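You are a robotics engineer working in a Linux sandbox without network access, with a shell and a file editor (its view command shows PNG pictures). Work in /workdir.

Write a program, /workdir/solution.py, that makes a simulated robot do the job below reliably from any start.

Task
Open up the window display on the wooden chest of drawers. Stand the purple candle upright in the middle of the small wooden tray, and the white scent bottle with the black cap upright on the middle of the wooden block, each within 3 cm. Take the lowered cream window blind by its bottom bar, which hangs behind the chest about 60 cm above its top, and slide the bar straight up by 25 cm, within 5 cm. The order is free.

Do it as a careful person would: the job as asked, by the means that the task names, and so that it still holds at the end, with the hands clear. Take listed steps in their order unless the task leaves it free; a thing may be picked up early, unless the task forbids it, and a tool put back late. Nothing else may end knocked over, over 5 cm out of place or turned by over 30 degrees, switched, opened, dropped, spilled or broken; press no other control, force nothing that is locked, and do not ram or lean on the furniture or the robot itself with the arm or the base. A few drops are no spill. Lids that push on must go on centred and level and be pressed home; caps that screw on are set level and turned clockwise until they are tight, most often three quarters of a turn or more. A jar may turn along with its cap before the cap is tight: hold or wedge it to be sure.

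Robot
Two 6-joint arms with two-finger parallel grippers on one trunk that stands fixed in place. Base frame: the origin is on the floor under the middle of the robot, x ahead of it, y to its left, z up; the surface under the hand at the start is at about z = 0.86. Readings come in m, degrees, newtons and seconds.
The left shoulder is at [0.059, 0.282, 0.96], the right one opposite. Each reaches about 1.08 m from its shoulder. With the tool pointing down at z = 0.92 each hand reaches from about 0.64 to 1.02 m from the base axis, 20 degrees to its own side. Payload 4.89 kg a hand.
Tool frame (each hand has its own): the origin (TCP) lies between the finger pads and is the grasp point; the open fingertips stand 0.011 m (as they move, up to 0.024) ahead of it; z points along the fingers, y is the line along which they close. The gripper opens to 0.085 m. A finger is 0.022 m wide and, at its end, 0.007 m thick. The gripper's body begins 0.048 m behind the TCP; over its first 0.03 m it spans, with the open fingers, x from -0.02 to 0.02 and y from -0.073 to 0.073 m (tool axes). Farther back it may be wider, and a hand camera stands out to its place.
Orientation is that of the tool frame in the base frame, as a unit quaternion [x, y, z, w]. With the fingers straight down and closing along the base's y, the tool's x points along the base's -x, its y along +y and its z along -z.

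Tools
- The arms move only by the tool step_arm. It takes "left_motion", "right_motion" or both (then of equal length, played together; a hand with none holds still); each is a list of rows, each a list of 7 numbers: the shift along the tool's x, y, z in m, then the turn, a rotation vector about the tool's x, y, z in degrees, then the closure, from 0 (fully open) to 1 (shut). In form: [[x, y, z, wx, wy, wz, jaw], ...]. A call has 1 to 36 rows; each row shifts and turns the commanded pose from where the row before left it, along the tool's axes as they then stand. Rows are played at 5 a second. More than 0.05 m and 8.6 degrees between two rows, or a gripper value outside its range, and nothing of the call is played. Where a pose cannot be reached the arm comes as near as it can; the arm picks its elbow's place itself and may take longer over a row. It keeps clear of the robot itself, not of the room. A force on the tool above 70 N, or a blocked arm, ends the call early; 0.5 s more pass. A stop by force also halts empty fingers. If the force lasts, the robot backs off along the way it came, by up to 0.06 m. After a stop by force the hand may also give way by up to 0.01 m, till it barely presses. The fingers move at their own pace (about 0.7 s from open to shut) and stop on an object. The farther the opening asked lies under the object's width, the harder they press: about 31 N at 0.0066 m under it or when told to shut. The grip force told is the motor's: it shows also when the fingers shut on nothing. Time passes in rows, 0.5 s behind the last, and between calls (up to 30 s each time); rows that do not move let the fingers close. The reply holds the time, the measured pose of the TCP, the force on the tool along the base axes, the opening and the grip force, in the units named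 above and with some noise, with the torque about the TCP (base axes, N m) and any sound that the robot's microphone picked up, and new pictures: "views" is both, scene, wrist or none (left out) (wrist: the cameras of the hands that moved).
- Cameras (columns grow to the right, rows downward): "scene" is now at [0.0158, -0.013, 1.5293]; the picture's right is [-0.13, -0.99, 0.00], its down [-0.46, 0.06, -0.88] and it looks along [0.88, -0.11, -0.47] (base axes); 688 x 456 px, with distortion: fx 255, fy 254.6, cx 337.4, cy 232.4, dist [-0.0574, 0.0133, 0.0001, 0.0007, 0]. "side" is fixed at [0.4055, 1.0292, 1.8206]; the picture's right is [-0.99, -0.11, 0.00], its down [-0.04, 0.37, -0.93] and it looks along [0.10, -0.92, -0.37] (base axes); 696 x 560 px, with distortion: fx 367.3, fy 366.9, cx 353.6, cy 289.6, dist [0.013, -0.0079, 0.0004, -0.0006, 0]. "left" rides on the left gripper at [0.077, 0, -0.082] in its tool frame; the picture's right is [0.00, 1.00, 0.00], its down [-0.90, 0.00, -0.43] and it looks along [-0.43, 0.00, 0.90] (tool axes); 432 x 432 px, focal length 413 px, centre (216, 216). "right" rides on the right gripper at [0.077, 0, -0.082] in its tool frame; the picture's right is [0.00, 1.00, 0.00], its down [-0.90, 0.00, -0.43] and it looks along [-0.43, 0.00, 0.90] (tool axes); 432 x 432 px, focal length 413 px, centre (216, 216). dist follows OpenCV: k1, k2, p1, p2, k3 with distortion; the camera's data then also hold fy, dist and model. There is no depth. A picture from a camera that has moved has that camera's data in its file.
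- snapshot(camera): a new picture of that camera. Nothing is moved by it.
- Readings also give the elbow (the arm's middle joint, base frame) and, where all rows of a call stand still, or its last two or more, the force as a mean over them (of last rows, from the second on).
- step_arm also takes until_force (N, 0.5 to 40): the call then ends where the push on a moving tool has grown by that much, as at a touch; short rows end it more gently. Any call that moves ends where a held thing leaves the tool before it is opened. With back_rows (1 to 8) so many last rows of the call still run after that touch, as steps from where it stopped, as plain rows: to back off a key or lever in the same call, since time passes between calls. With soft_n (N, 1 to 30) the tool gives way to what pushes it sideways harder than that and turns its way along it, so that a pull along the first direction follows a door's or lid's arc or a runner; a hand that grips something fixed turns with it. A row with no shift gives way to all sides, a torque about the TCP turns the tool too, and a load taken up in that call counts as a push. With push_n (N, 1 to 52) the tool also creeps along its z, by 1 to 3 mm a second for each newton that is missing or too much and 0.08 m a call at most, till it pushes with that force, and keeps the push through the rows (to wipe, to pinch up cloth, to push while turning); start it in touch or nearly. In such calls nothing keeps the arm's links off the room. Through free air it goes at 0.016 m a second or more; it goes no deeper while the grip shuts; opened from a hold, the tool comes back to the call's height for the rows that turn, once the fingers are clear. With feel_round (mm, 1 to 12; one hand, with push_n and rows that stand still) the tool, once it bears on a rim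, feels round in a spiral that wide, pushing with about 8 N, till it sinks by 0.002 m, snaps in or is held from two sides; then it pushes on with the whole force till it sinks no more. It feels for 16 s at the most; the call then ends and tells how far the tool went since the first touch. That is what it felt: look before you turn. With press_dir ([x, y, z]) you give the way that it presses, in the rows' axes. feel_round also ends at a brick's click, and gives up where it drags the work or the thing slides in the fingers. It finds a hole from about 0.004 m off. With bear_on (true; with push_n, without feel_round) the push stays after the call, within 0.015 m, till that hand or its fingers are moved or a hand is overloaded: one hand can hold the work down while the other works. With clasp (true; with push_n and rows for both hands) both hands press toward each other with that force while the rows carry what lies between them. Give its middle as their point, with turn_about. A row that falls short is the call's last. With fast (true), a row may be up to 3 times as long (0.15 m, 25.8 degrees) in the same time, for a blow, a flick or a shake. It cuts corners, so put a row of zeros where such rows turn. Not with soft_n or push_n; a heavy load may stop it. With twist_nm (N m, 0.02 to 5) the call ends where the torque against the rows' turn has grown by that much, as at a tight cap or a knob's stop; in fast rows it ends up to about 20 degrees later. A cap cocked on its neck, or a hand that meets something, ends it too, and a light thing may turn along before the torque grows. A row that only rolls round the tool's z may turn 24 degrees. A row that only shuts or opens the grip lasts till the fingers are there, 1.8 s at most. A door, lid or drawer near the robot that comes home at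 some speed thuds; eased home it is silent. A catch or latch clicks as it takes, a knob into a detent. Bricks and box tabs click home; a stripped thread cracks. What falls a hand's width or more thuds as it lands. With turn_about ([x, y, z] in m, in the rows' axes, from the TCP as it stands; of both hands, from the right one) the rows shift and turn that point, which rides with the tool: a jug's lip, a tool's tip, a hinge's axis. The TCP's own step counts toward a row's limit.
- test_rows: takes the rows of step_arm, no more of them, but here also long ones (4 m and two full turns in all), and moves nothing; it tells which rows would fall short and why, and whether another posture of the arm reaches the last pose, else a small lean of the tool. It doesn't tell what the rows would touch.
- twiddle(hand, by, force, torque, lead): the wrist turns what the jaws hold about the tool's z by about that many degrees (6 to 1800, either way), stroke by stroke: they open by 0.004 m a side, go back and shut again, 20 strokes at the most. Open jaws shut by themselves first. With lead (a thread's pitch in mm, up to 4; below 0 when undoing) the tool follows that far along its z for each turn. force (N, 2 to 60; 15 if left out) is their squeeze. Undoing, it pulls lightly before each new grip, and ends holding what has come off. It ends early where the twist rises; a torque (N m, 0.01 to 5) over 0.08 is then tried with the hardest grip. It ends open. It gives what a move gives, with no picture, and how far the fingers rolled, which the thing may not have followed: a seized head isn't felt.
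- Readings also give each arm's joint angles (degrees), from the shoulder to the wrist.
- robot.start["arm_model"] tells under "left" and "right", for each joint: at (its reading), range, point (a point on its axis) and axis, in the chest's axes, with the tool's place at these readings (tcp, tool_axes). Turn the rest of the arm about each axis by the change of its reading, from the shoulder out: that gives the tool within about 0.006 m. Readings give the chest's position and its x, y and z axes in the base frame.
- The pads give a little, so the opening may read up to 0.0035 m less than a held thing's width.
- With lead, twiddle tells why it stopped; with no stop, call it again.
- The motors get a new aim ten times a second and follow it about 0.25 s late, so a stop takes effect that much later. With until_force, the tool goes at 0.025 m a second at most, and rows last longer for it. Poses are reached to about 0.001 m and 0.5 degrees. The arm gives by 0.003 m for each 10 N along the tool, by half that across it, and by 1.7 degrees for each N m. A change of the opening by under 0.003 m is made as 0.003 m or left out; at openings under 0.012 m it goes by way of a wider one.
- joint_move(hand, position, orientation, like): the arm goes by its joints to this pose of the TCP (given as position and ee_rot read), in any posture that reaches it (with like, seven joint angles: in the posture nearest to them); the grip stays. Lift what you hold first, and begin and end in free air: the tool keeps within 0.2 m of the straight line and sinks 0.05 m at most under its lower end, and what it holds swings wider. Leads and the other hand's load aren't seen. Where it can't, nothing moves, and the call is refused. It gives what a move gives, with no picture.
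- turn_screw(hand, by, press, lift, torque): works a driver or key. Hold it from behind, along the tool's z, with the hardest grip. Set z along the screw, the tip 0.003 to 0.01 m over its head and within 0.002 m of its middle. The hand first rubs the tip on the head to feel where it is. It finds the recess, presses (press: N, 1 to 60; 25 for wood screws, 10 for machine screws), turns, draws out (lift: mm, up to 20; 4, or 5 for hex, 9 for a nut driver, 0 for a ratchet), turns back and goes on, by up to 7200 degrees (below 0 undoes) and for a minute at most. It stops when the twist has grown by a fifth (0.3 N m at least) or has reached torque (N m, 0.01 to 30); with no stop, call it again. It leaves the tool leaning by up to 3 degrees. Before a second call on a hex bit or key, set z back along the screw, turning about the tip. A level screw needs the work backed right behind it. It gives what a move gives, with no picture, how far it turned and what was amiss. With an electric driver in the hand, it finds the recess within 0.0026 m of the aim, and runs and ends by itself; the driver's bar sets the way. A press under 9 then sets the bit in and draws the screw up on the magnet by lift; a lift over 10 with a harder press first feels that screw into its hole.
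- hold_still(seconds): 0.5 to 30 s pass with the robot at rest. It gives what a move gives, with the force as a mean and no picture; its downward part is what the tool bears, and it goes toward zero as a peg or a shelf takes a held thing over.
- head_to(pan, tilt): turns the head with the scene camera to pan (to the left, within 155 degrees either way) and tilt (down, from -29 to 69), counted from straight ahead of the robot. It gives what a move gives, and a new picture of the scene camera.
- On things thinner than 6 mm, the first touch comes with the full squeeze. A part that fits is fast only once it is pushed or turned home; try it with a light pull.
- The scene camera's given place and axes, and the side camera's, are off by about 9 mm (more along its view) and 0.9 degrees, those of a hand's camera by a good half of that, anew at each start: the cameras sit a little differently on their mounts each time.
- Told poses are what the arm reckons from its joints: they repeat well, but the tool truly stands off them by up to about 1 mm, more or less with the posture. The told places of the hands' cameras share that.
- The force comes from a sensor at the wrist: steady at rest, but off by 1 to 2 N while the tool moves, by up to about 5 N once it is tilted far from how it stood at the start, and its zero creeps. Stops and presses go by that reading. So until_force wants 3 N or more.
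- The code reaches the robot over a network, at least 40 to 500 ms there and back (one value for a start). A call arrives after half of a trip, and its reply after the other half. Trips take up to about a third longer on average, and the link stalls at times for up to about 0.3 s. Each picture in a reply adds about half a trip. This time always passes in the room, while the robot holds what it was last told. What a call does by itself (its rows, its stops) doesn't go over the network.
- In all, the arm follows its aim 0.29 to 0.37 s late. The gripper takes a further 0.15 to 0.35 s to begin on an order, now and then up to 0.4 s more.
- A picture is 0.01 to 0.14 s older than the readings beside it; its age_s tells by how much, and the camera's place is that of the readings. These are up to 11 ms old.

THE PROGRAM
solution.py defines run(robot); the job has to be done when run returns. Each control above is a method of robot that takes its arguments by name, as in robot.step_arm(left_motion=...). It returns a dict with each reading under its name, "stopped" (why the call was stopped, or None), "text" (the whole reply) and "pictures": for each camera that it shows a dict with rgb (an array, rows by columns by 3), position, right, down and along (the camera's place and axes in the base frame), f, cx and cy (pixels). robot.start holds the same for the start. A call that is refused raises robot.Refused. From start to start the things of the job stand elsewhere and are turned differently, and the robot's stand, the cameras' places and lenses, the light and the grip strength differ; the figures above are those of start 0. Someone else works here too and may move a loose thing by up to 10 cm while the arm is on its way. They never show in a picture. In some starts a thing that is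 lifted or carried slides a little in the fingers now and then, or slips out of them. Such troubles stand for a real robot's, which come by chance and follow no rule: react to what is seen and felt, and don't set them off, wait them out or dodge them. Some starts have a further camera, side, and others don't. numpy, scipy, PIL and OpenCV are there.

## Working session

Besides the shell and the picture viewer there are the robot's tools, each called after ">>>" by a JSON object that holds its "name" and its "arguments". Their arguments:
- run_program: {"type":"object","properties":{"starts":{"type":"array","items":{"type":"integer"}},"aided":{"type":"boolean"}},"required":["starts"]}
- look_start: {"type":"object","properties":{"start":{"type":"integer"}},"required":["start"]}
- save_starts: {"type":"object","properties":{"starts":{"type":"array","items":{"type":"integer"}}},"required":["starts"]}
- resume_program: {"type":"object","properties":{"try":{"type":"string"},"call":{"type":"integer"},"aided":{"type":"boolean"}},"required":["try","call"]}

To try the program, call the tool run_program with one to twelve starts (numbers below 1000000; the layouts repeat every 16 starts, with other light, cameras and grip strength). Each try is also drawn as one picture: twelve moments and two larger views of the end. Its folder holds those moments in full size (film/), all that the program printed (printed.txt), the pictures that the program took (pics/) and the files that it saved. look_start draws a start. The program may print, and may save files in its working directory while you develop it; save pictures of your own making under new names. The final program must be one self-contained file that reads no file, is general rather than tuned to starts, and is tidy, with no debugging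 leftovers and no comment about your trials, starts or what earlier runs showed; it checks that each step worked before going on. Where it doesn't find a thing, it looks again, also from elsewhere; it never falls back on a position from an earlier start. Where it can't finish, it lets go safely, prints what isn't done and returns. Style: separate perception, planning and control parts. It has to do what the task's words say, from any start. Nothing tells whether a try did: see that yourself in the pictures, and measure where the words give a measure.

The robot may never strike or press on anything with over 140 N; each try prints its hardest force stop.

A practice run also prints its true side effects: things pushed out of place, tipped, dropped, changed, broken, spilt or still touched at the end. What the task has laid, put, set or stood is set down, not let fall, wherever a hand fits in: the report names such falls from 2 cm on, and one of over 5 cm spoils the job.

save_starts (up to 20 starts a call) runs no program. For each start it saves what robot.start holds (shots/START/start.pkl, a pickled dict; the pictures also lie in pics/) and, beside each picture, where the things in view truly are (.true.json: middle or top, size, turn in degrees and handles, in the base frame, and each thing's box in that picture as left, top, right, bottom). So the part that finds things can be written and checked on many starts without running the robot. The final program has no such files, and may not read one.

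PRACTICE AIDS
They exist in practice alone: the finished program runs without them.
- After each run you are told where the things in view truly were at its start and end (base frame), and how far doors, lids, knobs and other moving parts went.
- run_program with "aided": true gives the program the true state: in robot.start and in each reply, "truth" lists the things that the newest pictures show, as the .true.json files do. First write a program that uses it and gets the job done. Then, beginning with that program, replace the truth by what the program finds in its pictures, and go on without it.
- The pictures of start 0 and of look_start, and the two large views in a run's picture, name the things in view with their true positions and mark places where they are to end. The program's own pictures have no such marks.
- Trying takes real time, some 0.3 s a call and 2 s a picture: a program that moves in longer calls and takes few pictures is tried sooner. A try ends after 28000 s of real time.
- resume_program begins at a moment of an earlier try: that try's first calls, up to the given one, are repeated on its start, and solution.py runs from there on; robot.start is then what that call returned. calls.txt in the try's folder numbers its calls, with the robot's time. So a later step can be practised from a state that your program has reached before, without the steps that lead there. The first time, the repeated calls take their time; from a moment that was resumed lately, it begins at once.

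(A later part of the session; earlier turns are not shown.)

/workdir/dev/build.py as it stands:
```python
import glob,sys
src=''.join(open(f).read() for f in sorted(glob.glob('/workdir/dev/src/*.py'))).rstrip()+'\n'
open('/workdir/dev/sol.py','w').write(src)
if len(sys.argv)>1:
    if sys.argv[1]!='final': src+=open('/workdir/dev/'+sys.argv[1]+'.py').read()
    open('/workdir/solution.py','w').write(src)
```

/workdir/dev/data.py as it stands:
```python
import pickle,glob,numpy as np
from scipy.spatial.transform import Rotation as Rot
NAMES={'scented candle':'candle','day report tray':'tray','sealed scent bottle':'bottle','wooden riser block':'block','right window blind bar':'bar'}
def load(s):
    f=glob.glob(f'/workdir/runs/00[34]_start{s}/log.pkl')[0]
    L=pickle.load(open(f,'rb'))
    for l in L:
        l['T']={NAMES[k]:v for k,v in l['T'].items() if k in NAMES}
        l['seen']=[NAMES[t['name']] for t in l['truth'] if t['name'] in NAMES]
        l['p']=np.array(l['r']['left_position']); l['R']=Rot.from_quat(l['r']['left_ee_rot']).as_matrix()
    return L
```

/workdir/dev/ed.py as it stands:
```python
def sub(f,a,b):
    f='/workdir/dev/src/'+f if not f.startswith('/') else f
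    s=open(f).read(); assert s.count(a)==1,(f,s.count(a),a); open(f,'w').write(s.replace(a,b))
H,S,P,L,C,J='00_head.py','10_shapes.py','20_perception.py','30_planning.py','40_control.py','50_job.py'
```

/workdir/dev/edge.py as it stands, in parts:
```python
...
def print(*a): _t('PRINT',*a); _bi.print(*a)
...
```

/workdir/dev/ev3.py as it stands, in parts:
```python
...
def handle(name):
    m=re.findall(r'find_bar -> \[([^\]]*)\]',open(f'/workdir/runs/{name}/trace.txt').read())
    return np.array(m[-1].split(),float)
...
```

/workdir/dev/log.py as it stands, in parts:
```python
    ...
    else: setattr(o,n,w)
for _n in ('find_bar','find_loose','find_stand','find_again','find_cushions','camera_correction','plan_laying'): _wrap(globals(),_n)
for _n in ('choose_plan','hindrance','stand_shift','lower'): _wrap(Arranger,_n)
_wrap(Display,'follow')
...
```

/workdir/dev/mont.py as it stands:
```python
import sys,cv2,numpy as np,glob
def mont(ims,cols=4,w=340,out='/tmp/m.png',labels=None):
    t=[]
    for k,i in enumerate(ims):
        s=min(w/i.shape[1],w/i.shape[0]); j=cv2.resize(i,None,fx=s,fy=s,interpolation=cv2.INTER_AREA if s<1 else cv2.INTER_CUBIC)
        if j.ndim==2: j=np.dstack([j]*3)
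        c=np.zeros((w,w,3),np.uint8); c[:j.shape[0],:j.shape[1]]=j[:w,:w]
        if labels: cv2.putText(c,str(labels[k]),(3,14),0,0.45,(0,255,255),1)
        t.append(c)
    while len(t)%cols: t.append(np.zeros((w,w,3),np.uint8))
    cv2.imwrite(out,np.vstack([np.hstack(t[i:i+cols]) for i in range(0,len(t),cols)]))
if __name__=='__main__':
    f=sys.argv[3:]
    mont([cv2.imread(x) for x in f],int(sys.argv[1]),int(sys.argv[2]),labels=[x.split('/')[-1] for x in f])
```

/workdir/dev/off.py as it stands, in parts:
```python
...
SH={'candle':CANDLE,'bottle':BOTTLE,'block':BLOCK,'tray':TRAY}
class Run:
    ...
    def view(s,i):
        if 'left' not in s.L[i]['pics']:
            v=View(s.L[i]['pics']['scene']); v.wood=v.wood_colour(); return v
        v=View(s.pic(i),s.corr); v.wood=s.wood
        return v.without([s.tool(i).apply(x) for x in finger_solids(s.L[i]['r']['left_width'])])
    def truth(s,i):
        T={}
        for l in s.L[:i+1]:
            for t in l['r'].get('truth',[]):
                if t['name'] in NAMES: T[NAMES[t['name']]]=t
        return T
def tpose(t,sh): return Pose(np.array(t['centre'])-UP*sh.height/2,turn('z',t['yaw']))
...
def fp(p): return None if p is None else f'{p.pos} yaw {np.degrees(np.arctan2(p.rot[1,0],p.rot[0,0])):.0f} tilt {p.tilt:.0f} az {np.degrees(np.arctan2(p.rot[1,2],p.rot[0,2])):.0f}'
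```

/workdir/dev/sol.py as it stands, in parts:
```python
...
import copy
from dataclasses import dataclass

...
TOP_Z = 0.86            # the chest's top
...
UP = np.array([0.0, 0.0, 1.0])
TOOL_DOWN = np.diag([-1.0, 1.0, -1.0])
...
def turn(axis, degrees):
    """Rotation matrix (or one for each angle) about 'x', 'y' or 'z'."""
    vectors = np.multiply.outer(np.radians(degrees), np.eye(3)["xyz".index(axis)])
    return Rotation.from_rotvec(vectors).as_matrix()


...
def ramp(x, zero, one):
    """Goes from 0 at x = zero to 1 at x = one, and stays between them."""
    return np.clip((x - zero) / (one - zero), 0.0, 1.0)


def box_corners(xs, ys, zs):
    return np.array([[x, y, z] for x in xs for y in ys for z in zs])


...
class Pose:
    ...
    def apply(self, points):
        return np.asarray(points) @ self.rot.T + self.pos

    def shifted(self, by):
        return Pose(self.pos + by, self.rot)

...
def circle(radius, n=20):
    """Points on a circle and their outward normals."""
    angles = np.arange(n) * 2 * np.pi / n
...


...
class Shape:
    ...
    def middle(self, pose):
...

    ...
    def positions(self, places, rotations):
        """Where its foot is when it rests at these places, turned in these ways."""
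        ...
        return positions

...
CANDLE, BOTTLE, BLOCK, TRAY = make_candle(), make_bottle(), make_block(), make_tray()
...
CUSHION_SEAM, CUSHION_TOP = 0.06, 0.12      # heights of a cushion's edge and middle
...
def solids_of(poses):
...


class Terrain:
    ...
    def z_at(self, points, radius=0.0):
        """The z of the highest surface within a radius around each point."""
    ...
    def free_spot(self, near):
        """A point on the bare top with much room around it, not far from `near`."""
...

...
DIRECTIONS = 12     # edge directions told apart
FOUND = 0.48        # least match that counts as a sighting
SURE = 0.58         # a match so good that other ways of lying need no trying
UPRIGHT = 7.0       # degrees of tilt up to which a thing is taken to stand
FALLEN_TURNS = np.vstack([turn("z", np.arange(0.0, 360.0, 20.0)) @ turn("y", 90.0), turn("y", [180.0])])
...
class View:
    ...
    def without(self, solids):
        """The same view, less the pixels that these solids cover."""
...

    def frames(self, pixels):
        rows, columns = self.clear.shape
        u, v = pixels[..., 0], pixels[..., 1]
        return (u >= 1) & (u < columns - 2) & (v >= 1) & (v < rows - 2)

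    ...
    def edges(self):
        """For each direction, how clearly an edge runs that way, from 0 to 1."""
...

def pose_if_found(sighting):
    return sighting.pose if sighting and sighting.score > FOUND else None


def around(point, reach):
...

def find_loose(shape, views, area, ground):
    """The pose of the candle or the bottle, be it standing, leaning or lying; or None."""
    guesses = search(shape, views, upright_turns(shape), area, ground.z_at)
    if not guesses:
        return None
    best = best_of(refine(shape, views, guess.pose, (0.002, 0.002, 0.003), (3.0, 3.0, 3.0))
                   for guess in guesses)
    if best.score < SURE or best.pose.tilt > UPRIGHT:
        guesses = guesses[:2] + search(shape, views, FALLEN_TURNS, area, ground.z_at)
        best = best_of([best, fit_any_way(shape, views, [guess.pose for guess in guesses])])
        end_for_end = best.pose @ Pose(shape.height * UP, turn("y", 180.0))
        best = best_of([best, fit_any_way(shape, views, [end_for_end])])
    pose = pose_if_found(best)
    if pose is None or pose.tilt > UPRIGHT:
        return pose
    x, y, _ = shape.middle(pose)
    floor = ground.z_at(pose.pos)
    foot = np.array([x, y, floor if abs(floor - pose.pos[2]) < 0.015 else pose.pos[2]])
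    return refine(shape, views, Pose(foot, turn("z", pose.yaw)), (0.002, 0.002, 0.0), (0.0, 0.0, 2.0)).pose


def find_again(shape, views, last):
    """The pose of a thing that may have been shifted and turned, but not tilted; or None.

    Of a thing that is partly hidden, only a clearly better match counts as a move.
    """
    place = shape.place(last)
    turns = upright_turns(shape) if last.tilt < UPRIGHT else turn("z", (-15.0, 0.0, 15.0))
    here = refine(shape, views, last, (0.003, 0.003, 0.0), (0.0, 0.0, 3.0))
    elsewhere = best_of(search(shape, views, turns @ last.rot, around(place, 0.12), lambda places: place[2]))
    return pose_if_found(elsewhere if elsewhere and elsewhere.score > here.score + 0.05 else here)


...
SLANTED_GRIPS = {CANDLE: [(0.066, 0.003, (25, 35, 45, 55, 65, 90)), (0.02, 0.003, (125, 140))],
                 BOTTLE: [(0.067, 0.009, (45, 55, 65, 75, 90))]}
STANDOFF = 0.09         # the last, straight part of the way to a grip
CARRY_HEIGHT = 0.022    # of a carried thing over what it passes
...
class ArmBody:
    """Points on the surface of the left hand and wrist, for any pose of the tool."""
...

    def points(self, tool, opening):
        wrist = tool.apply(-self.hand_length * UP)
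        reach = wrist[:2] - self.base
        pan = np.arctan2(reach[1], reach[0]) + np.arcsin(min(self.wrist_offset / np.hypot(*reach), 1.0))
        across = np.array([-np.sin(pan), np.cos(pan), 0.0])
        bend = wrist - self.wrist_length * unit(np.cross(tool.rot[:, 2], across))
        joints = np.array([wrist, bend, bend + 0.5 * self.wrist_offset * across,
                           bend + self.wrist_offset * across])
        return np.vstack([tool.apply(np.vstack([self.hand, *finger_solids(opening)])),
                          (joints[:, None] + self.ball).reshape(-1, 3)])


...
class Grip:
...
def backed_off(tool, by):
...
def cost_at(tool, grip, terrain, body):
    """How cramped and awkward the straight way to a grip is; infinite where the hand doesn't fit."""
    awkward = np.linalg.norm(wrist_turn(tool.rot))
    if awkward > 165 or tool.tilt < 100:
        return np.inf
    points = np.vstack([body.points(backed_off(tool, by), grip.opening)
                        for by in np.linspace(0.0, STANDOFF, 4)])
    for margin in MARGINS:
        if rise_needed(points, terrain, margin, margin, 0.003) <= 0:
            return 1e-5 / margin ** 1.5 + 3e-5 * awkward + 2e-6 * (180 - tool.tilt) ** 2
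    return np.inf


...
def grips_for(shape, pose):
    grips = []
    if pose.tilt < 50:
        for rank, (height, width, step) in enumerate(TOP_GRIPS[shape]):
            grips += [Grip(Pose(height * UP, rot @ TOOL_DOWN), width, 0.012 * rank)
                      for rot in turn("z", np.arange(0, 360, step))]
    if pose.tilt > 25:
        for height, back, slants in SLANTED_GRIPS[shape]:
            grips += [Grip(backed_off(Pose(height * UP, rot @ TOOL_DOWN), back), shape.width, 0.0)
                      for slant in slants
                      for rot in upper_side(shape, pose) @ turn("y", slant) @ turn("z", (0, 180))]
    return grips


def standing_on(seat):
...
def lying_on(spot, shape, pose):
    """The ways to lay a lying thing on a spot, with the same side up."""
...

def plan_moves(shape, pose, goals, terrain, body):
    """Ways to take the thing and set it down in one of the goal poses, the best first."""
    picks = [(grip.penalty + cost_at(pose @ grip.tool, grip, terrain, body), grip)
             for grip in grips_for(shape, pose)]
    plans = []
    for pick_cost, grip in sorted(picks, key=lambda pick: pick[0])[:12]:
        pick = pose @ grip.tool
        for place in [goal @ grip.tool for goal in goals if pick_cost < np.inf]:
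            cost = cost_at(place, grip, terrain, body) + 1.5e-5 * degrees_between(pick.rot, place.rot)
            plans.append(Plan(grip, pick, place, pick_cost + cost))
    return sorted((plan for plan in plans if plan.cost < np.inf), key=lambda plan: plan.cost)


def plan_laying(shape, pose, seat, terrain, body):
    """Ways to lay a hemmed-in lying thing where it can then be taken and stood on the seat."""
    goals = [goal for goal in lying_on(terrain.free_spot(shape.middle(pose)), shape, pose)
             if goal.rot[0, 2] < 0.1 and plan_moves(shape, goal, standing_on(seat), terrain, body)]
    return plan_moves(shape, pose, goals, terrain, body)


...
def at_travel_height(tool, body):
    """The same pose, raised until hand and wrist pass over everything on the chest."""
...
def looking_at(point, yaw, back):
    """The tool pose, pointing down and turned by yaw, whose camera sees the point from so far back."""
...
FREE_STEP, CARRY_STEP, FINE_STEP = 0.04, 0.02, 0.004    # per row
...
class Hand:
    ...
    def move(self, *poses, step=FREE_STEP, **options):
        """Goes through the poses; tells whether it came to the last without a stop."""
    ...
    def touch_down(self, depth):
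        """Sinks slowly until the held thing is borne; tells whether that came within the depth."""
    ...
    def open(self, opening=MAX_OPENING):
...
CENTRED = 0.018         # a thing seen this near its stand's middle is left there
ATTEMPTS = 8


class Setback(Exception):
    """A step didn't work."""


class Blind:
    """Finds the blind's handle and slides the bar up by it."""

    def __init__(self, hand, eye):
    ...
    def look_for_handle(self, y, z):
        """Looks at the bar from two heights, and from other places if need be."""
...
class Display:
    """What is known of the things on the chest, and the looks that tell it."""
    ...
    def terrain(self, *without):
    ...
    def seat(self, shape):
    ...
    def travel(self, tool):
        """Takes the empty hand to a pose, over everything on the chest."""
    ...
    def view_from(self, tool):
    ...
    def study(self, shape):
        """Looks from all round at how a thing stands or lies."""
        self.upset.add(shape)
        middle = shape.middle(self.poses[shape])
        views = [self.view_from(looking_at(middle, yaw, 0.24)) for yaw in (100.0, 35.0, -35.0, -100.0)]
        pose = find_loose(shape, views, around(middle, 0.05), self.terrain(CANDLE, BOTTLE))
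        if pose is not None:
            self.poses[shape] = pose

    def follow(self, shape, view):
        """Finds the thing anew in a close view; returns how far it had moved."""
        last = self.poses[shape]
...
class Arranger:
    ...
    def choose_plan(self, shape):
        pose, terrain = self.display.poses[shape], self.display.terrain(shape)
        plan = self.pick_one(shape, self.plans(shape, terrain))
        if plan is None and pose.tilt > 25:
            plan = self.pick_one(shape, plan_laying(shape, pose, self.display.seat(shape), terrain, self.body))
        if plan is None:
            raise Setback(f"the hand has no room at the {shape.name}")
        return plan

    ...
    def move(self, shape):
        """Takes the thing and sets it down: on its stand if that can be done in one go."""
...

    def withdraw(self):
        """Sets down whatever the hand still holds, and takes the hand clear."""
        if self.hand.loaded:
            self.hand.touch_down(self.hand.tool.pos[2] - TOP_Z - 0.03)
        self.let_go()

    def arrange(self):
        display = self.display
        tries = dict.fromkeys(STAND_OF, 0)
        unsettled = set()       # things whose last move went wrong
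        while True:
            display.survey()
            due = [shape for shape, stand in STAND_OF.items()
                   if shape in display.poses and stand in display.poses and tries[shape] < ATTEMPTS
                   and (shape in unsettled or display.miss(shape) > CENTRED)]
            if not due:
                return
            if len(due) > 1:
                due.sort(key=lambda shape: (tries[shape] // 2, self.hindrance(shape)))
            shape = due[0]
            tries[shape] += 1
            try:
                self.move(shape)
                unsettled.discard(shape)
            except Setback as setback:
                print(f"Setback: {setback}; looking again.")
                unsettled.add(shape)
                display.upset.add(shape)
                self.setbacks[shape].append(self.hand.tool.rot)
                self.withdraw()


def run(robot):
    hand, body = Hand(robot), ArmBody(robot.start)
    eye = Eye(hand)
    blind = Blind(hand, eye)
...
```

View /tmp/m.png

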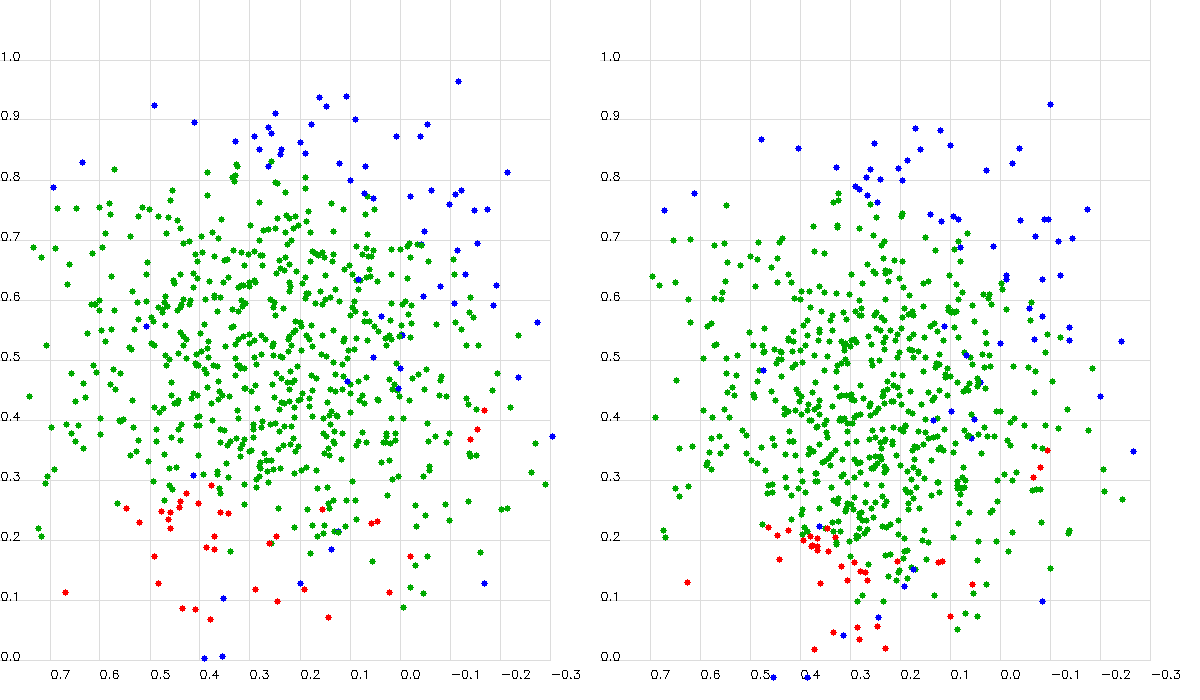

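```bash
cd /workdir && cp -r dev/src dev/src_v3 && cd dev && python3 - <<'E'
from ed import *
# perception
sub(P,'''FOUND = 0.48        # least match that counts as a sighting
''','''FOUND = 0.48        # least match that counts as a sighting
CONFIRMED = 0.38    # least match for a fallen thing where it was seen before
''')
sub(P,'''def pose_if_found(sighting):
    return sighting.pose if sighting and sighting.score > FOUND else None''','''def pose_if_found(sighting, least=FOUND):
    return sighting.pose if sighting and sighting.score > least else None''')
sub(P,'def find_loose(shape, views, area, ground):','def find_loose(shape, views, area, ground, least=FOUND):')
sub(P,'''    pose = pose_if_found(best)
''','''    pose = pose_if_found(best, least)
''')
sub(P,'''    return pose_if_found(elsewhere if elsewhere and elsewhere.score > here.score + 0.05 else here)
''','''    if elsewhere and elsewhere.score > here.score + 0.05:
        return pose_if_found(elsewhere)
    return pose_if_found(here, FOUND if last.tilt < UPRIGHT else CONFIRMED)
''')
# planning
sub(L,'''                 BOTTLE: [(0.067, 0.009, (45, 55, 65, 75, 90))]}''','''                 BOTTLE: [(0.067, 0.009, (45, 55, 65, 75, 90)), (0.045, 0.022, (90,))]}''')
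sub(L,'''    def points(self, tool, opening):
''','''    def strain(self, tool):
        """From 0 to 1: how near the arm is to folding against the trunk, or to its full stretch."""
        wrist = tool.apply(-self.hand_length * UP)
        reach = np.linalg.norm(wrist[:2] - self.base)
        return max(ramp(reach, 0.31, 0.23), ramp(wrist[0], 0.28, 0.2), ramp(reach, 0.72, 0.8))

    def points(self, tool, opening):
''')
sub(L,'''            return 1e-5 / margin ** 1.5 + 3e-5 * awkward + 2e-6 * (180 - tool.tilt) ** 2
''','''            return (1e-5 / margin ** 1.5 + 3e-5 * awkward + 2e-6 * (180 - tool.tilt) ** 2
                    + 0.04 * body.strain(backed_off(tool, STANDOFF)))
''')
sub(L,'''        for height, back, slants in SLANTED_GRIPS[shape]:
            grips += [Grip(backed_off(Pose(height * UP, rot @ TOOL_DOWN), back), shape.width, 0.0)
''','''        for rank, (height, back, slants) in enumerate(SLANTED_GRIPS[shape]):
            grips += [Grip(backed_off(Pose(height * UP, rot @ TOOL_DOWN), back), shape.width, 0.012 * rank)
''')
sub(L,'''def plan_moves(shape, pose, goals, terrain, body):
    """Ways to take the thing and set it down in one of the goal poses, the best first."""
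    picks = [(grip.penalty + cost_at(pose @ grip.tool, grip, terrain, body), grip)
             for grip in grips_for(shape, pose)]
    plans = []
    for pick_cost, grip in sorted(picks, key=lambda pick: pick[0])[:12]:
        pick = pose @ grip.tool
        for place in [goal @ grip.tool for goal in goals if pick_cost < np.inf]:
''','''def fitting_grips(shape, pose, terrain, body):
    """The grips for which the hand has room, each with its cost, the best first."""
    picks = [(grip.penalty + cost_at(pose @ grip.tool, grip, terrain, body), grip)
             for grip in grips_for(shape, pose)]
    return sorted((pick for pick in picks if pick[0] < np.inf), key=lambda pick: pick[0])


def plan_moves(shape, pose, goals, terrain, body):
    """Ways to take the thing and set it down in one of the goal poses, the best first."""
    plans = []
    for pick_cost, grip in fitting_grips(shape, pose, terrain, body)[:12]:
        pick = pose @ grip.tool
        for place in [goal @ grip.tool for goal in goals]:
''')
sub(L,'''    """Ways to lay a hemmed-in lying thing where it can then be taken and stood on the seat."""
    goals = [goal for goal in lying_on(terrain.free_spot(shape.middle(pose)), shape, pose)
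             if goal.rot[0, 2] < 0.1 and plan_moves(shape, goal, standing_on(seat), terrain, body)]
    return plan_moves(shape, pose, goals, terrain, body)
''','''    """Ways to lay a lying thing down anew, so that it can then be taken and stood on the seat."""
    plans = []
    for goal in lying_on(terrain.free_spot(shape.middle(pose)), shape, pose):
        for sequel in plan_moves(shape, goal, standing_on(seat), terrain, body)[:1]:
            plans += [replace(plan, cost=plan.cost + sequel.cost)
                      for plan in plan_moves(shape, pose, [goal], terrain, body)]
    return sorted(plans, key=lambda plan: plan.cost)


def plan_dragging(shape, pose, terrain, body):
    """The tool's pose astride a hemmed-in lying thing, and the shift that draws it out; or None."""
    top = pose.apply(DRAG_HEIGHT * UP) + UP * shape.width / 2
    along = np.degrees(np.arctan2(pose.rot[1, 2], pose.rot[0, 2]))
    tool = Pose(top + 0.023 * UP, turn("z", (along + 90) % 180 - 90) @ TOOL_DOWN)
    points = np.vstack([pose.apply(shape.edges[:, :3]), body.points(tool, DRAG_OPENING)])
    options = []
    for shift in np.vstack([circle(length, 16)[0] for length in (0.03, 0.06, 0.09)]):
        swept = points + np.linspace(0.0, 1.0, 7)[:, None, None] * shift
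        clashes = (terrain.z_at(swept) > np.maximum(swept[..., 2], TOP_Z) + 0.005).sum(1)
        if clashes.max() == clashes[0] and top[0] + shift[0] > terrain.x_range[0] + 0.07:
            options += [(cost + 0.1 * np.linalg.norm(shift) + 1e-3 * clashes[1:].sum(), shift)
                        for cost, _ in fitting_grips(shape, pose.shifted(shift), terrain, body)[:1]]
    return (tool, min(options, key=lambda option: option[0])[1]) if options else None
''')
sub(L,'''STANDOFF = 0.09 ''','''DRAG_HEIGHT, DRAG_OPENING = 0.044, 0.03     # where along a lying thing the fingertips bear to drag it
STANDOFF = 0.09 ''')
sub(H,'from dataclasses import dataclass','from dataclasses import dataclass, replace')
# job
sub(J,'''        views = [self.view_from(looking_at(middle, yaw, 0.24)) for yaw in (100.0, 35.0, -35.0, -100.0)]
        pose = find_loose(shape, views, around(middle, 0.05), self.terrain(CANDLE, BOTTLE))
''','''        views = [self.view_from(looking_at(middle, yaw, 0.24)) for yaw in (100.0, 35.0, -35.0, -100.0)]
        solids = solids_of({other: pose for other, pose in self.poses.items() if other is not shape})
        solids += [box_corners(around(middle, 0.2)[0], (edge, edge + outward), (TOP_Z + CUSHION_SEAM,))
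                   for edge, outward in zip(self.cushions, (-0.3, 0.3))]
        views = [view.without(view.before(middle, solids)) for view in views]
        pose = find_loose(shape, views, around(middle, 0.05), self.terrain(CANDLE, BOTTLE), CONFIRMED)
''')
sub(P,'''    def frames(self, pixels):
''','''    def before(self, point, solids):
        """Those of the solids that rise above a point on the camera's side of it."""
        return [solid for solid in solids if solid[:, 2].max() > point[2]
                and (solid.mean(0) - point)[:2] @ (self.camera.pos - point)[:2] > 0]

    def frames(self, pixels):
''')
E
cd .. && python3 dev/build.py && cat > dev/mc.py <<'E'
"""offline: which lying states have a plan"""
import os; os.environ['OMP_NUM_THREADS']='1'; os.environ['OPENBLAS_NUM_THREADS']='1'
import sys,collections; sys.path.insert(0,'/workdir/dev')
from off import *
from ev3 import handle
from multiprocessing import Pool
st=pickle.load(open(sorted(glob.glob('/workdir/shots/*/start.pkl'))[0],'rb')); body=ArmBody(st)
def ok(plans): 
    return next((p for p in plans if max(body.strain(backed_off(t,STANDOFF)) for t in (p.pick,p.place))<.6),None)
def job(name):
    R=Run(name); T=R.truth(6); h=handle(name); rng=np.random.default_rng(int(name.split('start')[1])); out=[]
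    D=Display(None,None,body,h); D.poses={SH[k]:tpose(T[k],SH[k]) for k in SH}; D.cushions=(h[1]-.315,h[1]+.215)
    for sh in (CANDLE,BOTTLE):
        te=D.terrain(sh); D.cushions=(h[1]-.335,h[1]+.235); real=D.terrain(sh); D.cushions=(h[1]-.315,h[1]+.215); n=0
        while n<int(sys.argv[1]):
            a,b=D.poses[sh].pos,D.seat(sh); c=a+(b-a)*rng.uniform(.3,1)+np.r_[rng.normal(0,.06,2),0]; c[2]=TOP_Z
            rot=turn('z',rng.uniform(0,360))@turn('y',90); pose=Pose(sh.positions(c,rot),rot)
            pts=pose.apply(sh.edges[:,:3])
            if (real.z_at(pts)-pts[:,2]).max()>.0065 or c[0]<te.x_range[0]+.03: continue
            n+=1; seat=D.seat(sh); t=time.process_time()
            def kind(pose): return 'direct' if ok(plan_moves(sh,pose,standing_on(seat),te,body)) else 'lay' if ok(plan_laying(sh,pose,seat,te,body)) else None
            k=kind(pose)
            if k is None:
                d=plan_dragging(sh,pose,te,body); k='NONE' if d is None else 'drag+'+str(kind(pose.shifted(d[1])))
            out.append((name,sh.name,k,pose,time.process_time()-t))
    return out
if __name__=='__main__':
    names=[d.split('/')[-1] for d in sorted(glob.glob('/workdir/runs/00[78]_*'))[:16]]
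    with Pool(2) as p: out=sum(p.map(job,names),[])
    print(sorted(collections.Counter((o[1],o[2]) for o in out).items()),'max time',max(o[4] for o in out))
    pickle.dump(out,open('/tmp/mc.pkl','wb'))
    for o in out:
        if 'NONE' in o[2].upper(): print(o[0],o[1],o[2],SH[o[1]].middle(o[3]),fp(o[3])[-8:])
E
time python3 dev/mc.py 10
```

```text
[(('bottle', 'NONE'), 7), (('bottle', 'direct'), 95), (('bottle', 'drag+None'), 1), (('bottle', 'drag+direct'), 30), (('bottle', 'drag+lay'), 9), (('bottle', 'lay'), 18), (('candle', 'NONE'), 2), (('candle', 'direct'), 87), (('candle', 'drag+direct'), 7), (('candle', 'drag+lay'), 3), (('candle', 'lay'), 61)] max time 4.474230138999999
008_start22 candle NONE [0.5291 0.4192 0.898 ]  az -171
008_start25 candle NONE [0.6408 0.4087 0.898 ] 0 az -22
008_start27 bottle NONE [ 0.3432 -0.0274  0.8875] 0 az 179
008_start27 bottle NONE [ 0.3882 -0.0371  0.8875] 0 az -21
008_start27 bottle drag+None [0.3849 0.1787 0.8875]  az -166
008_start27 bottle NONE [ 0.3702 -0.0212  0.8875] 0 az 169
008_start29 bottle NONE [0.4726 0.0085 0.8875] 0 az -68
008_start29 bottle NONE [0.4996 0.0772 0.8875] 0 az -96
008_start29 bottle NONE [0.4785 0.0097 0.8875] 0 az -62
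008_start29 bottle NONE [ 0.4231 -0.0169  0.8875] 90 az -4
real	2m37.085s
user	4m48.418s
sys	0m0.990s
```

```bash
cd /workdir && cat > dev/mcshow.py <<'E'
import sys; sys.path.insert(0,'/workdir/dev')
from off import *
from ev3 import handle
st=pickle.load(open(sorted(glob.glob('/workdir/shots/*/start.pkl'))[0],'rb')); body=ArmBody(st)
ims=[]
for name,k,kind,pose,_ in pickle.load(open('/tmp/mc.pkl','rb')):
    if sys.argv[1] not in kind.upper() or len(ims)>=12: continue
    R=Run(name); T=R.truth(6); h=handle(name); sh=SH[k]
    D=Display(None,None,body,h); D.poses={SH[k]:tpose(T[k],SH[k]) for k in SH}; D.cushions=(h[1]-.315,h[1]+.215)
    te=D.terrain(sh); im=np.dstack([(te._grown[0.0]*1500).clip(0,200).astype(np.uint8)]*3); im[te.xs<te.x_range[0]]=(60,0,0)
    im=cv2.resize(im,None,fx=3,fy=3,interpolation=0); d=plan_dragging(sh,pose,te,body)
    for p,c in [(pose,(0,0,255))]+([(pose.shifted(d[1]),(0,255,0))] if d else []):
        for f in p.apply(sh.edges[:,:3]): cv2.circle(im,tuple(((f[:2]-te.ORIGIN)/te.CELL*3).astype(int).tolist()),1,c,-1)
    ims.append(im[270:810,330:800].transpose(1,0,2)[::-1,::-1].copy())
mont(ims,4,330)
E
python3 dev/mcshow.py NONE
```

```text
(no output)
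```

View /tmp/m.png

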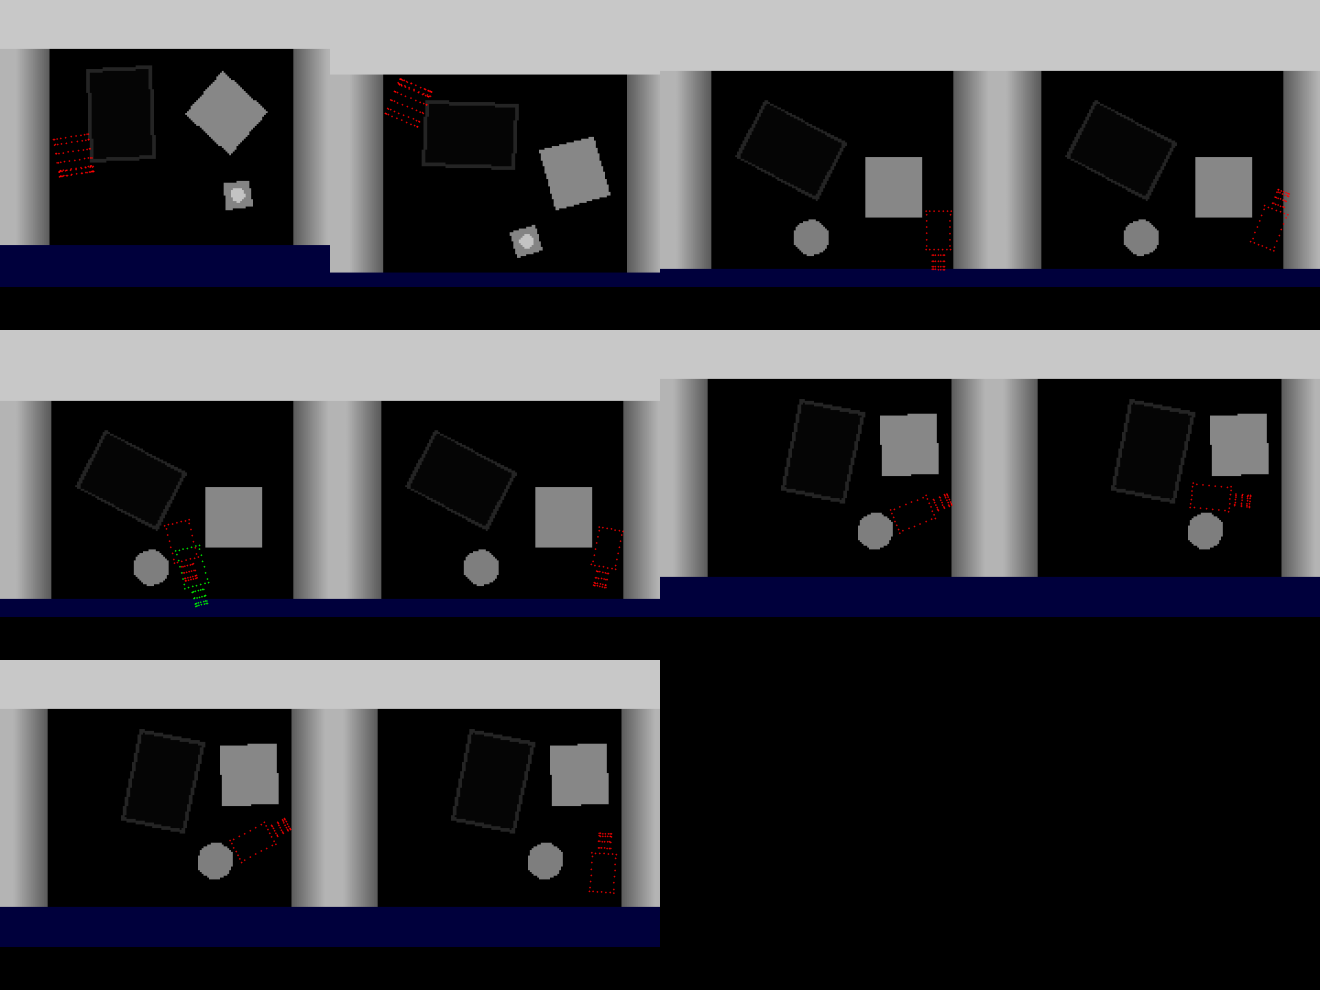

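```bash
cd /workdir/dev && python3 - <<'E'
from ed import *
sub(L,'for length in (0.03, 0.06, 0.09)]','for length in (0.03, 0.06, 0.09, 0.12)]')
sub(J,'''    """A step didn't work."""
''','''    """A step didn't work."""


class NoRoom(Setback):
    """The hand can't get at a thing."""
''')
sub(J,'''            raise Setback(f"the hand has no room at the {shape.name}")
''','''            raise NoRoom(f"the hand has no room at the {shape.name}")
''')
sub(J,'''    def withdraw(self):
''','''    def draw_out(self, shape):
        """Bears on a hemmed-in lying thing with the fingertips and slides it into the open."""
        display, hand = self.display, self.hand
        drag = plan_dragging(shape, display.poses[shape], display.terrain(shape), self.body)
        if drag is None:
            return
        tool, shift = drag
        display.travel(tool)
        hand.open(DRAG_OPENING)
        if hand.move(tool.shifted(0.03 * UP), step=CARRY_STEP, until_force=6.0) and hand.touch_down(0.045):
            hand.move(hand.tool.shifted(shift), step=FINE_STEP, push_n=12.0)
        hand.move(at_travel_height(hand.tool, self.body), step=CARRY_STEP)
        hand.open()

    def withdraw(self):
''')
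sub(J,'''                self.withdraw()


def run''','''                self.withdraw()
                if isinstance(setback, NoRoom) and 45 < display.poses[shape].tilt < 135:
                    self.draw_out(shape)


def run''')
sub(J,'ATTEMPTS = 8\n','ATTEMPTS = 12\n')
s=open('log.py').read()
s=s.replace("'plan_laying')","'plan_dragging')").replace("'stand_shift','lower')","'stand_shift','lower','draw_out')")
open('log.py','w').write(s)
open('skip_part.py','w').write('''
def _lift(self):
    self.hand.open(); self.hand.move(at_travel_height(self.hand.tool,ArmBody(self.hand.robot.start)))
    self.hand.move(Pose(np.array([.4,.28,1.25]),TOOL_DOWN))
    self.look_for_handle(.28,1.73); self.raised=True
Blind.lift=_lift
park_right_hand=lambda r: None
''')
E
for m in edge tip; do (cat log.py; sed "s/@MODE@/$m/" drop_part.py) > $m.py; done; cat log.py skip_part.py > skip.py; cd ..; python3 dev/build.py edge
```

```text
(no output)
```

>>> {"name": "run_program", "arguments": {"starts": [35,37,41,42,43,44], "aided": true}}

```text
start 35: the program ran to its end; ended at 500 s after 156 calls; force stops 0; side effects: candle tipped; report tray tipped; report tray was pushed out of place; picture: runs/011_start35/film.png
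truly, at the start (base frame, m): scented candle middle [0.37, 0.284, 0.902], turned -78.0 degrees; day report tray middle [0.64, 0.324, 0.872], turned 11.0 degrees; sealed scent bottle middle [0.484, 0.283, 0.925], turned -11.0 degrees; wooden riser block middle [0.533, 0.123, 0.905], turned 20.0 degrees; right window blind bar middle [0.719, 0.25, 1.485], slid to 0.0 (shut 0.0, open 0.875); scatter cushion middle [0.518, -0.219, 0.918]
truly, at the end (base frame, m): scented candle middle [0.746, 0.185, 0.894], turned 95.0 degrees; day report tray middle [0.666, 0.146, 0.913], turned -77.0 degrees; sealed scent bottle middle [0.523, 0.129, 1.015], turned -15.0 degrees; wooden riser block middle [0.533, 0.123, 0.905], turned 20.0 degrees; right window blind bar middle [0.719, 0.25, 1.736], slid to 0.2516 (shut 0.0, open 0.875)
truly, parts that move: right window blind bar slides from 0 (shut) to 875 (open) mm: 0 at the start, 0 to 251.6 on the way, 251.6 at the end; knee s drawer slides from 0 (shut) to 296 (open) mm: 0 at the start, 0 to 0 on the way, 0 at the end; wool s drawer slides from 0 (shut) to 296 (open) mm: 0 at the start, 0 to 0 on the way, 0 at the end; knee m drawer slides from 0 (shut) to 296 (open) mm: 0 at the start, 0 to 0 on the way, 0 at the end; wool m drawer slides from 0 (shut) to 296 (open) mm: 0 at the start, 0 to 0 on the way, 0 at the end
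Setback: injected drop; looking again.
Setback: injected drop; looking again.
Not done: candle

start 37: the program ran to its end; ended at 273 s after 84 calls; force stops 0; side effects: none; picture: runs/011_start37/film.png
truly, at the start (base frame, m): scented candle middle [0.448, 0.339, 0.902], turned 115.0 degrees; day report tray middle [0.653, 0.366, 0.872], turned -175.0 degrees; sealed scent bottle middle [0.464, 0.065, 0.925], turned 47.0 degrees; wooden riser block middle [0.645, 0.075, 0.905], turned -96.0 degrees; right window blind bar middle [0.719, 0.3, 1.485], slid to 0.0 (shut 0.0, open 0.875); scatter cushion middle [0.518, -0.169, 0.918]
truly, at the end (base frame, m): scented candle middle [0.65, 0.369, 0.906], turned -18.0 degrees; day report tray middle [0.653, 0.366, 0.872], turned -175.0 degrees; sealed scent bottle middle [0.464, 0.065, 0.925], turned 47.0 degrees; wooden riser block middle [0.645, 0.075, 0.905], turned -96.0 degrees; right window blind bar middle [0.719, 0.3, 1.734], slid to 0.2495 (shut 0.0, open 0.875); scatter cushion middle [0.518, 0.671, 0.918]
truly, parts that move: right window blind bar slides from 0 (shut) to 875 (open) mm: 0 at the start, 0 to 249.5 on the way, 249.5 at the end; knee s drawer slides from 0 (shut) to 296 (open) mm: 0 at the start, 0 to 0 on the way, 0 at the end; wool s drawer slides from 0 (shut) to 296 (open) mm: 0 at the start, 0 to 0 on the way, 0 at the end
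Setback: injected drop; looking again.
Not done: bottle

start 41: the program ran to its end; ended at 1290 s after 387 calls; force stops 0; side effects: candle tipped; report tray tipped; report tray was pushed out of place; picture: runs/011_start41/film.png
truly, at the start (base frame, m): scented candle middle [0.392, 0.402, 0.902], turned 140.0 degrees; day report tray middle [0.57, 0.271, 0.872], turned -93.0 degrees; sealed scent bottle middle [0.338, 0.149, 0.925], turned 16.0 degrees; wooden riser block middle [0.487, 0.044, 0.905], turned 15.0 degrees; right window blind bar middle [0.669, 0.25, 1.485], slid to 0.0 (shut 0.0, open 0.875); scatter cushion middle [0.468, -0.219, 0.918]
truly, at the end (base frame, m): scented candle middle [0.394, 0.356, 0.898], turned -150.0 degrees; day report tray middle [0.463, -0.083, 0.939], turned 13.0 degrees; sealed scent bottle middle [0.487, 0.054, 1.015], turned -44.0 degrees; wooden riser block middle [0.487, 0.045, 0.905], turned 14.0 degrees; right window blind bar middle [0.669, 0.25, 1.737], slid to 0.2524 (shut 0.0, open 0.875); scatter cushion middle [0.468, 0.621, 0.918]; knee s drawer middle [0.402, 0.36, 0.728], slid to 0.0 (shut 0.0, open 0.296); ankle s drawer middle [0.402, 0.681, 0.728], slid to 0.0 (shut 0.0, open 0.296)
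truly, parts that move: right window blind bar slides from 0 (shut) to 875 (open) mm: 0 at the start, 0 to 252.4 on the way, 252.4 at the end; knee s drawer slides from 0 (shut) to 296 (open) mm: 0 at the start, 0 to 0 on the way, 0 at the end; ankle s drawer slides from 0 (shut) to 296 (open) mm: 0 at the start, 0 to 0 on the way, 0 at the end; knee m drawer slides from 0 (shut) to 296 (open) mm: 0 at the start, 0 to 0 on the way, 0 at the end; wool s drawer slides from 0 (shut) to 296 (open) mm: 0 at the start, 0 to 0 on the way, 0 at the end; wool m drawer slides from 0 (shut) to 296 (open) mm: 0 at the start, 0 to 0 on the way, 0 at the end; sport s drawer slides from 0 (shut) to 296 (open) mm: 0 at the start, 0 to 0 on the way, 0 at the end
Setback: injected drop; looking again.
Setback: the candle slipped out; looking again.
Setback: injected drop; looking again.
Setback: the tray isn't where it was; looking again.
Setback: the tray isn't where it was; looking again.
Setback: the tray isn't where it was; looking again.
Setback: the tray isn't where it was; looking again.
Setback: the tray isn't where it was; looking again.
Setback: the tray isn't where it was; looking again.
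Setback: the tray isn't where it was; looking again.
Setback: the tray isn't where it was; looking again.
Setback: the tray isn't where it was; looking again.
Setback: the tray isn't where it was; looking again.
Not done: candle

start 42: the program ran to its end; ended at 467 s after 186 calls; force stops 0; side effects: none; picture: runs/011_start42/film.png
truly, at the start (base frame, m): scented candle middle [0.393, 0.345, 0.902], turned -115.0 degrees; day report tray middle [0.605, 0.339, 0.872], turned 93.0 degrees; sealed scent bottle middle [0.437, -0.001, 0.925], turned 41.0 degrees; wooden riser block middle [0.635, 0.124, 0.905], turned 26.0 degrees; right window blind bar middle [0.719, 0.25, 1.485], slid to 0.0 (shut 0.0, open 0.875); scatter cushion middle [0.518, -0.219, 0.918]
truly, at the end (base frame, m): scented candle middle [0.626, 0.339, 0.906], turned -110.0 degrees; day report tray middle [0.631, 0.342, 0.872], turned 95.0 degrees; sealed scent bottle middle [0.635, 0.119, 1.015], turned 90.0 degrees; wooden riser block middle [0.635, 0.124, 0.905], turned 26.0 degrees; right window blind bar middle [0.719, 0.25, 1.735], slid to 0.2507 (shut 0.0, open 0.875); scatter cushion middle [0.518, 0.621, 0.918]
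truly, parts that move: right window blind bar slides from 0 (shut) to 875 (open) mm: 0 at the start, 0 to 250.7 on the way, 250.7 at the end; knee s drawer slides from 0 (shut) to 296 (open) mm: 0 at the start, 0 to 0 on the way, 0 at the end; wool s drawer slides from 0 (shut) to 296 (open) mm: 0 at the start, 0 to 0 on the way, 0 at the end; ankle s drawer slides from 0 (shut) to 296 (open) mm: 0 at the start, 0 to 0 on the way, 0 at the end; knee m drawer slides from 0 (shut) to 296 (open) mm: 0 at the start, 0 to 0 on the way, 0 at the end; wool m drawer slides from 0 (shut) to 296 (open) mm: 0 at the start, 0 to 0 on the way, 0 at the end; sport s drawer slides from 0 (shut) to 296 (open) mm: 0 at the start, 0 to 0 on the way, 0 at the end
Setback: injected drop; looking again.
Setback: injected drop; looking again.
Setback: the bottle slipped out; looking again.
The blind is up, the candle stands in the tray and the bottle on the block.

start 43: the program ran to its end; ended at 594 s after 201 calls; force stops 0; side effects: none; picture: runs/011_start43/film.png
truly, at the start (base frame, m): scented candle middle [0.346, 0.248, 0.902], turned 93.0 degrees; day report tray middle [0.537, 0.292, 0.872], turned 62.0 degrees; sealed scent bottle middle [0.341, 0.024, 0.925], turned -6.0 degrees; wooden riser block middle [0.457, 0.068, 0.905], turned 0.0 degrees; right window blind bar middle [0.669, 0.25, 1.485], slid to 0.0 (shut 0.0, open 0.875); scatter cushion middle [0.468, -0.219, 0.918]
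truly, at the end (base frame, m): scented candle middle [0.538, 0.292, 0.906], turned -105.0 degrees; day report tray middle [0.537, 0.292, 0.872], turned 62.0 degrees; sealed scent bottle middle [0.457, 0.068, 1.015], turned -90.0 degrees; wooden riser block middle [0.457, 0.068, 0.905], turned 0.0 degrees; right window blind bar middle [0.669, 0.25, 1.737], slid to 0.2525 (shut 0.0, open 0.875); scatter cushion middle [0.468, 0.621, 0.918]
truly, parts that move: right window blind bar slides from 0 (shut) to 875 (open) mm: 0 at the start, 0 to 252.5 on the way, 252.5 at the end; knee s drawer slides from 0 (shut) to 296 (open) mm: 0 at the start, 0 to 0 on the way, 0 at the end; wool s drawer slides from 0 (shut) to 296 (open) mm: 0 at the start, 0 to 0 on the way, 0 at the end; wool m drawer slides from 0 (shut) to 296 (open) mm: 0 at the start, 0 to 0 on the way, 0 at the end; ankle s drawer slides from 0 (shut) to 296 (open) mm: 0 at the start, 0 to 0 on the way, 0 at the end; sport s drawer slides from 0 (shut) to 296 (open) mm: 0 at the start, 0 to 0 on the way, 0 at the end
Setback: injected drop; looking again.
Setback: injected drop; looking again.
The blind is up, the candle stands in the tray and the bottle on the block.

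start 44: the program ran to its end; ended at 641 s after 215 calls; force stops 0; side effects: none; picture: runs/011_start44/film.png
truly, at the start (base frame, m): scented candle middle [0.415, 0.335, 0.902], turned -170.0 degrees; day report tray middle [0.596, 0.274, 0.872], turned -110.0 degrees; sealed scent bottle middle [0.347, 0.084, 0.925], turned 26.0 degrees; wooden riser block middle [0.616, 0.029, 0.905], turned 68.0 degrees; right window blind bar middle [0.669, 0.2, 1.485], slid to 0.0 (shut 0.0, open 0.875); scatter cushion middle [0.468, -0.269, 0.918]; scatter cushion middle [0.468, 0.571, 0.918]
truly, at the end (base frame, m): scented candle middle [0.594, 0.27, 0.906], turned 87.0 degrees; day report tray middle [0.596, 0.274, 0.872], turned -110.0 degrees; sealed scent bottle middle [0.615, 0.019, 1.015], turned 10.0 degrees; wooden riser block middle [0.616, 0.029, 0.905], turned 68.0 degrees; right window blind bar middle [0.669, 0.2, 1.735], slid to 0.2501 (shut 0.0, open 0.875); scatter cushion middle [0.468, 0.571, 0.918]; scatter cushion middle [0.468, -0.269, 0.918]
truly, parts that move: right window blind bar slides from 0 (shut) to 875 (open) mm: 0 at the start, 0 to 250.1 on the way, 250.1 at the end; knee s drawer slides from 0 (shut) to 296 (open) mm: 0 at the start, 0 to 0 on the way, 0 at the end; ankle s drawer slides from 0 (shut) to 296 (open) mm: 0 at the start, 0 to 0 on the way, 0 at the end; wool s drawer slides from 0 (shut) to 296 (open) mm: 0 at the start, 0 to 0 on the way, 0 at the end; knee m drawer slides from 0 (shut) to 296 (open) mm: 0 at the start, 0 to 0 on the way, 0 at the end; wool m drawer slides from 0 (shut) to 296 (open) mm: 0 at the start, 0 to 0 on the way, 0 at the end; sport s drawer slides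 from 0 (shut) to 296 (open) mm: 0 at the start, 0 to 0 on the way, 0 at the end
Setback: the fingers didn't close on the candle; looking again.
Setback: injected drop; looking again.
Setback: injected drop; looking again.
The blind is up, the candle stands in the tray and the bottle on the block.
```

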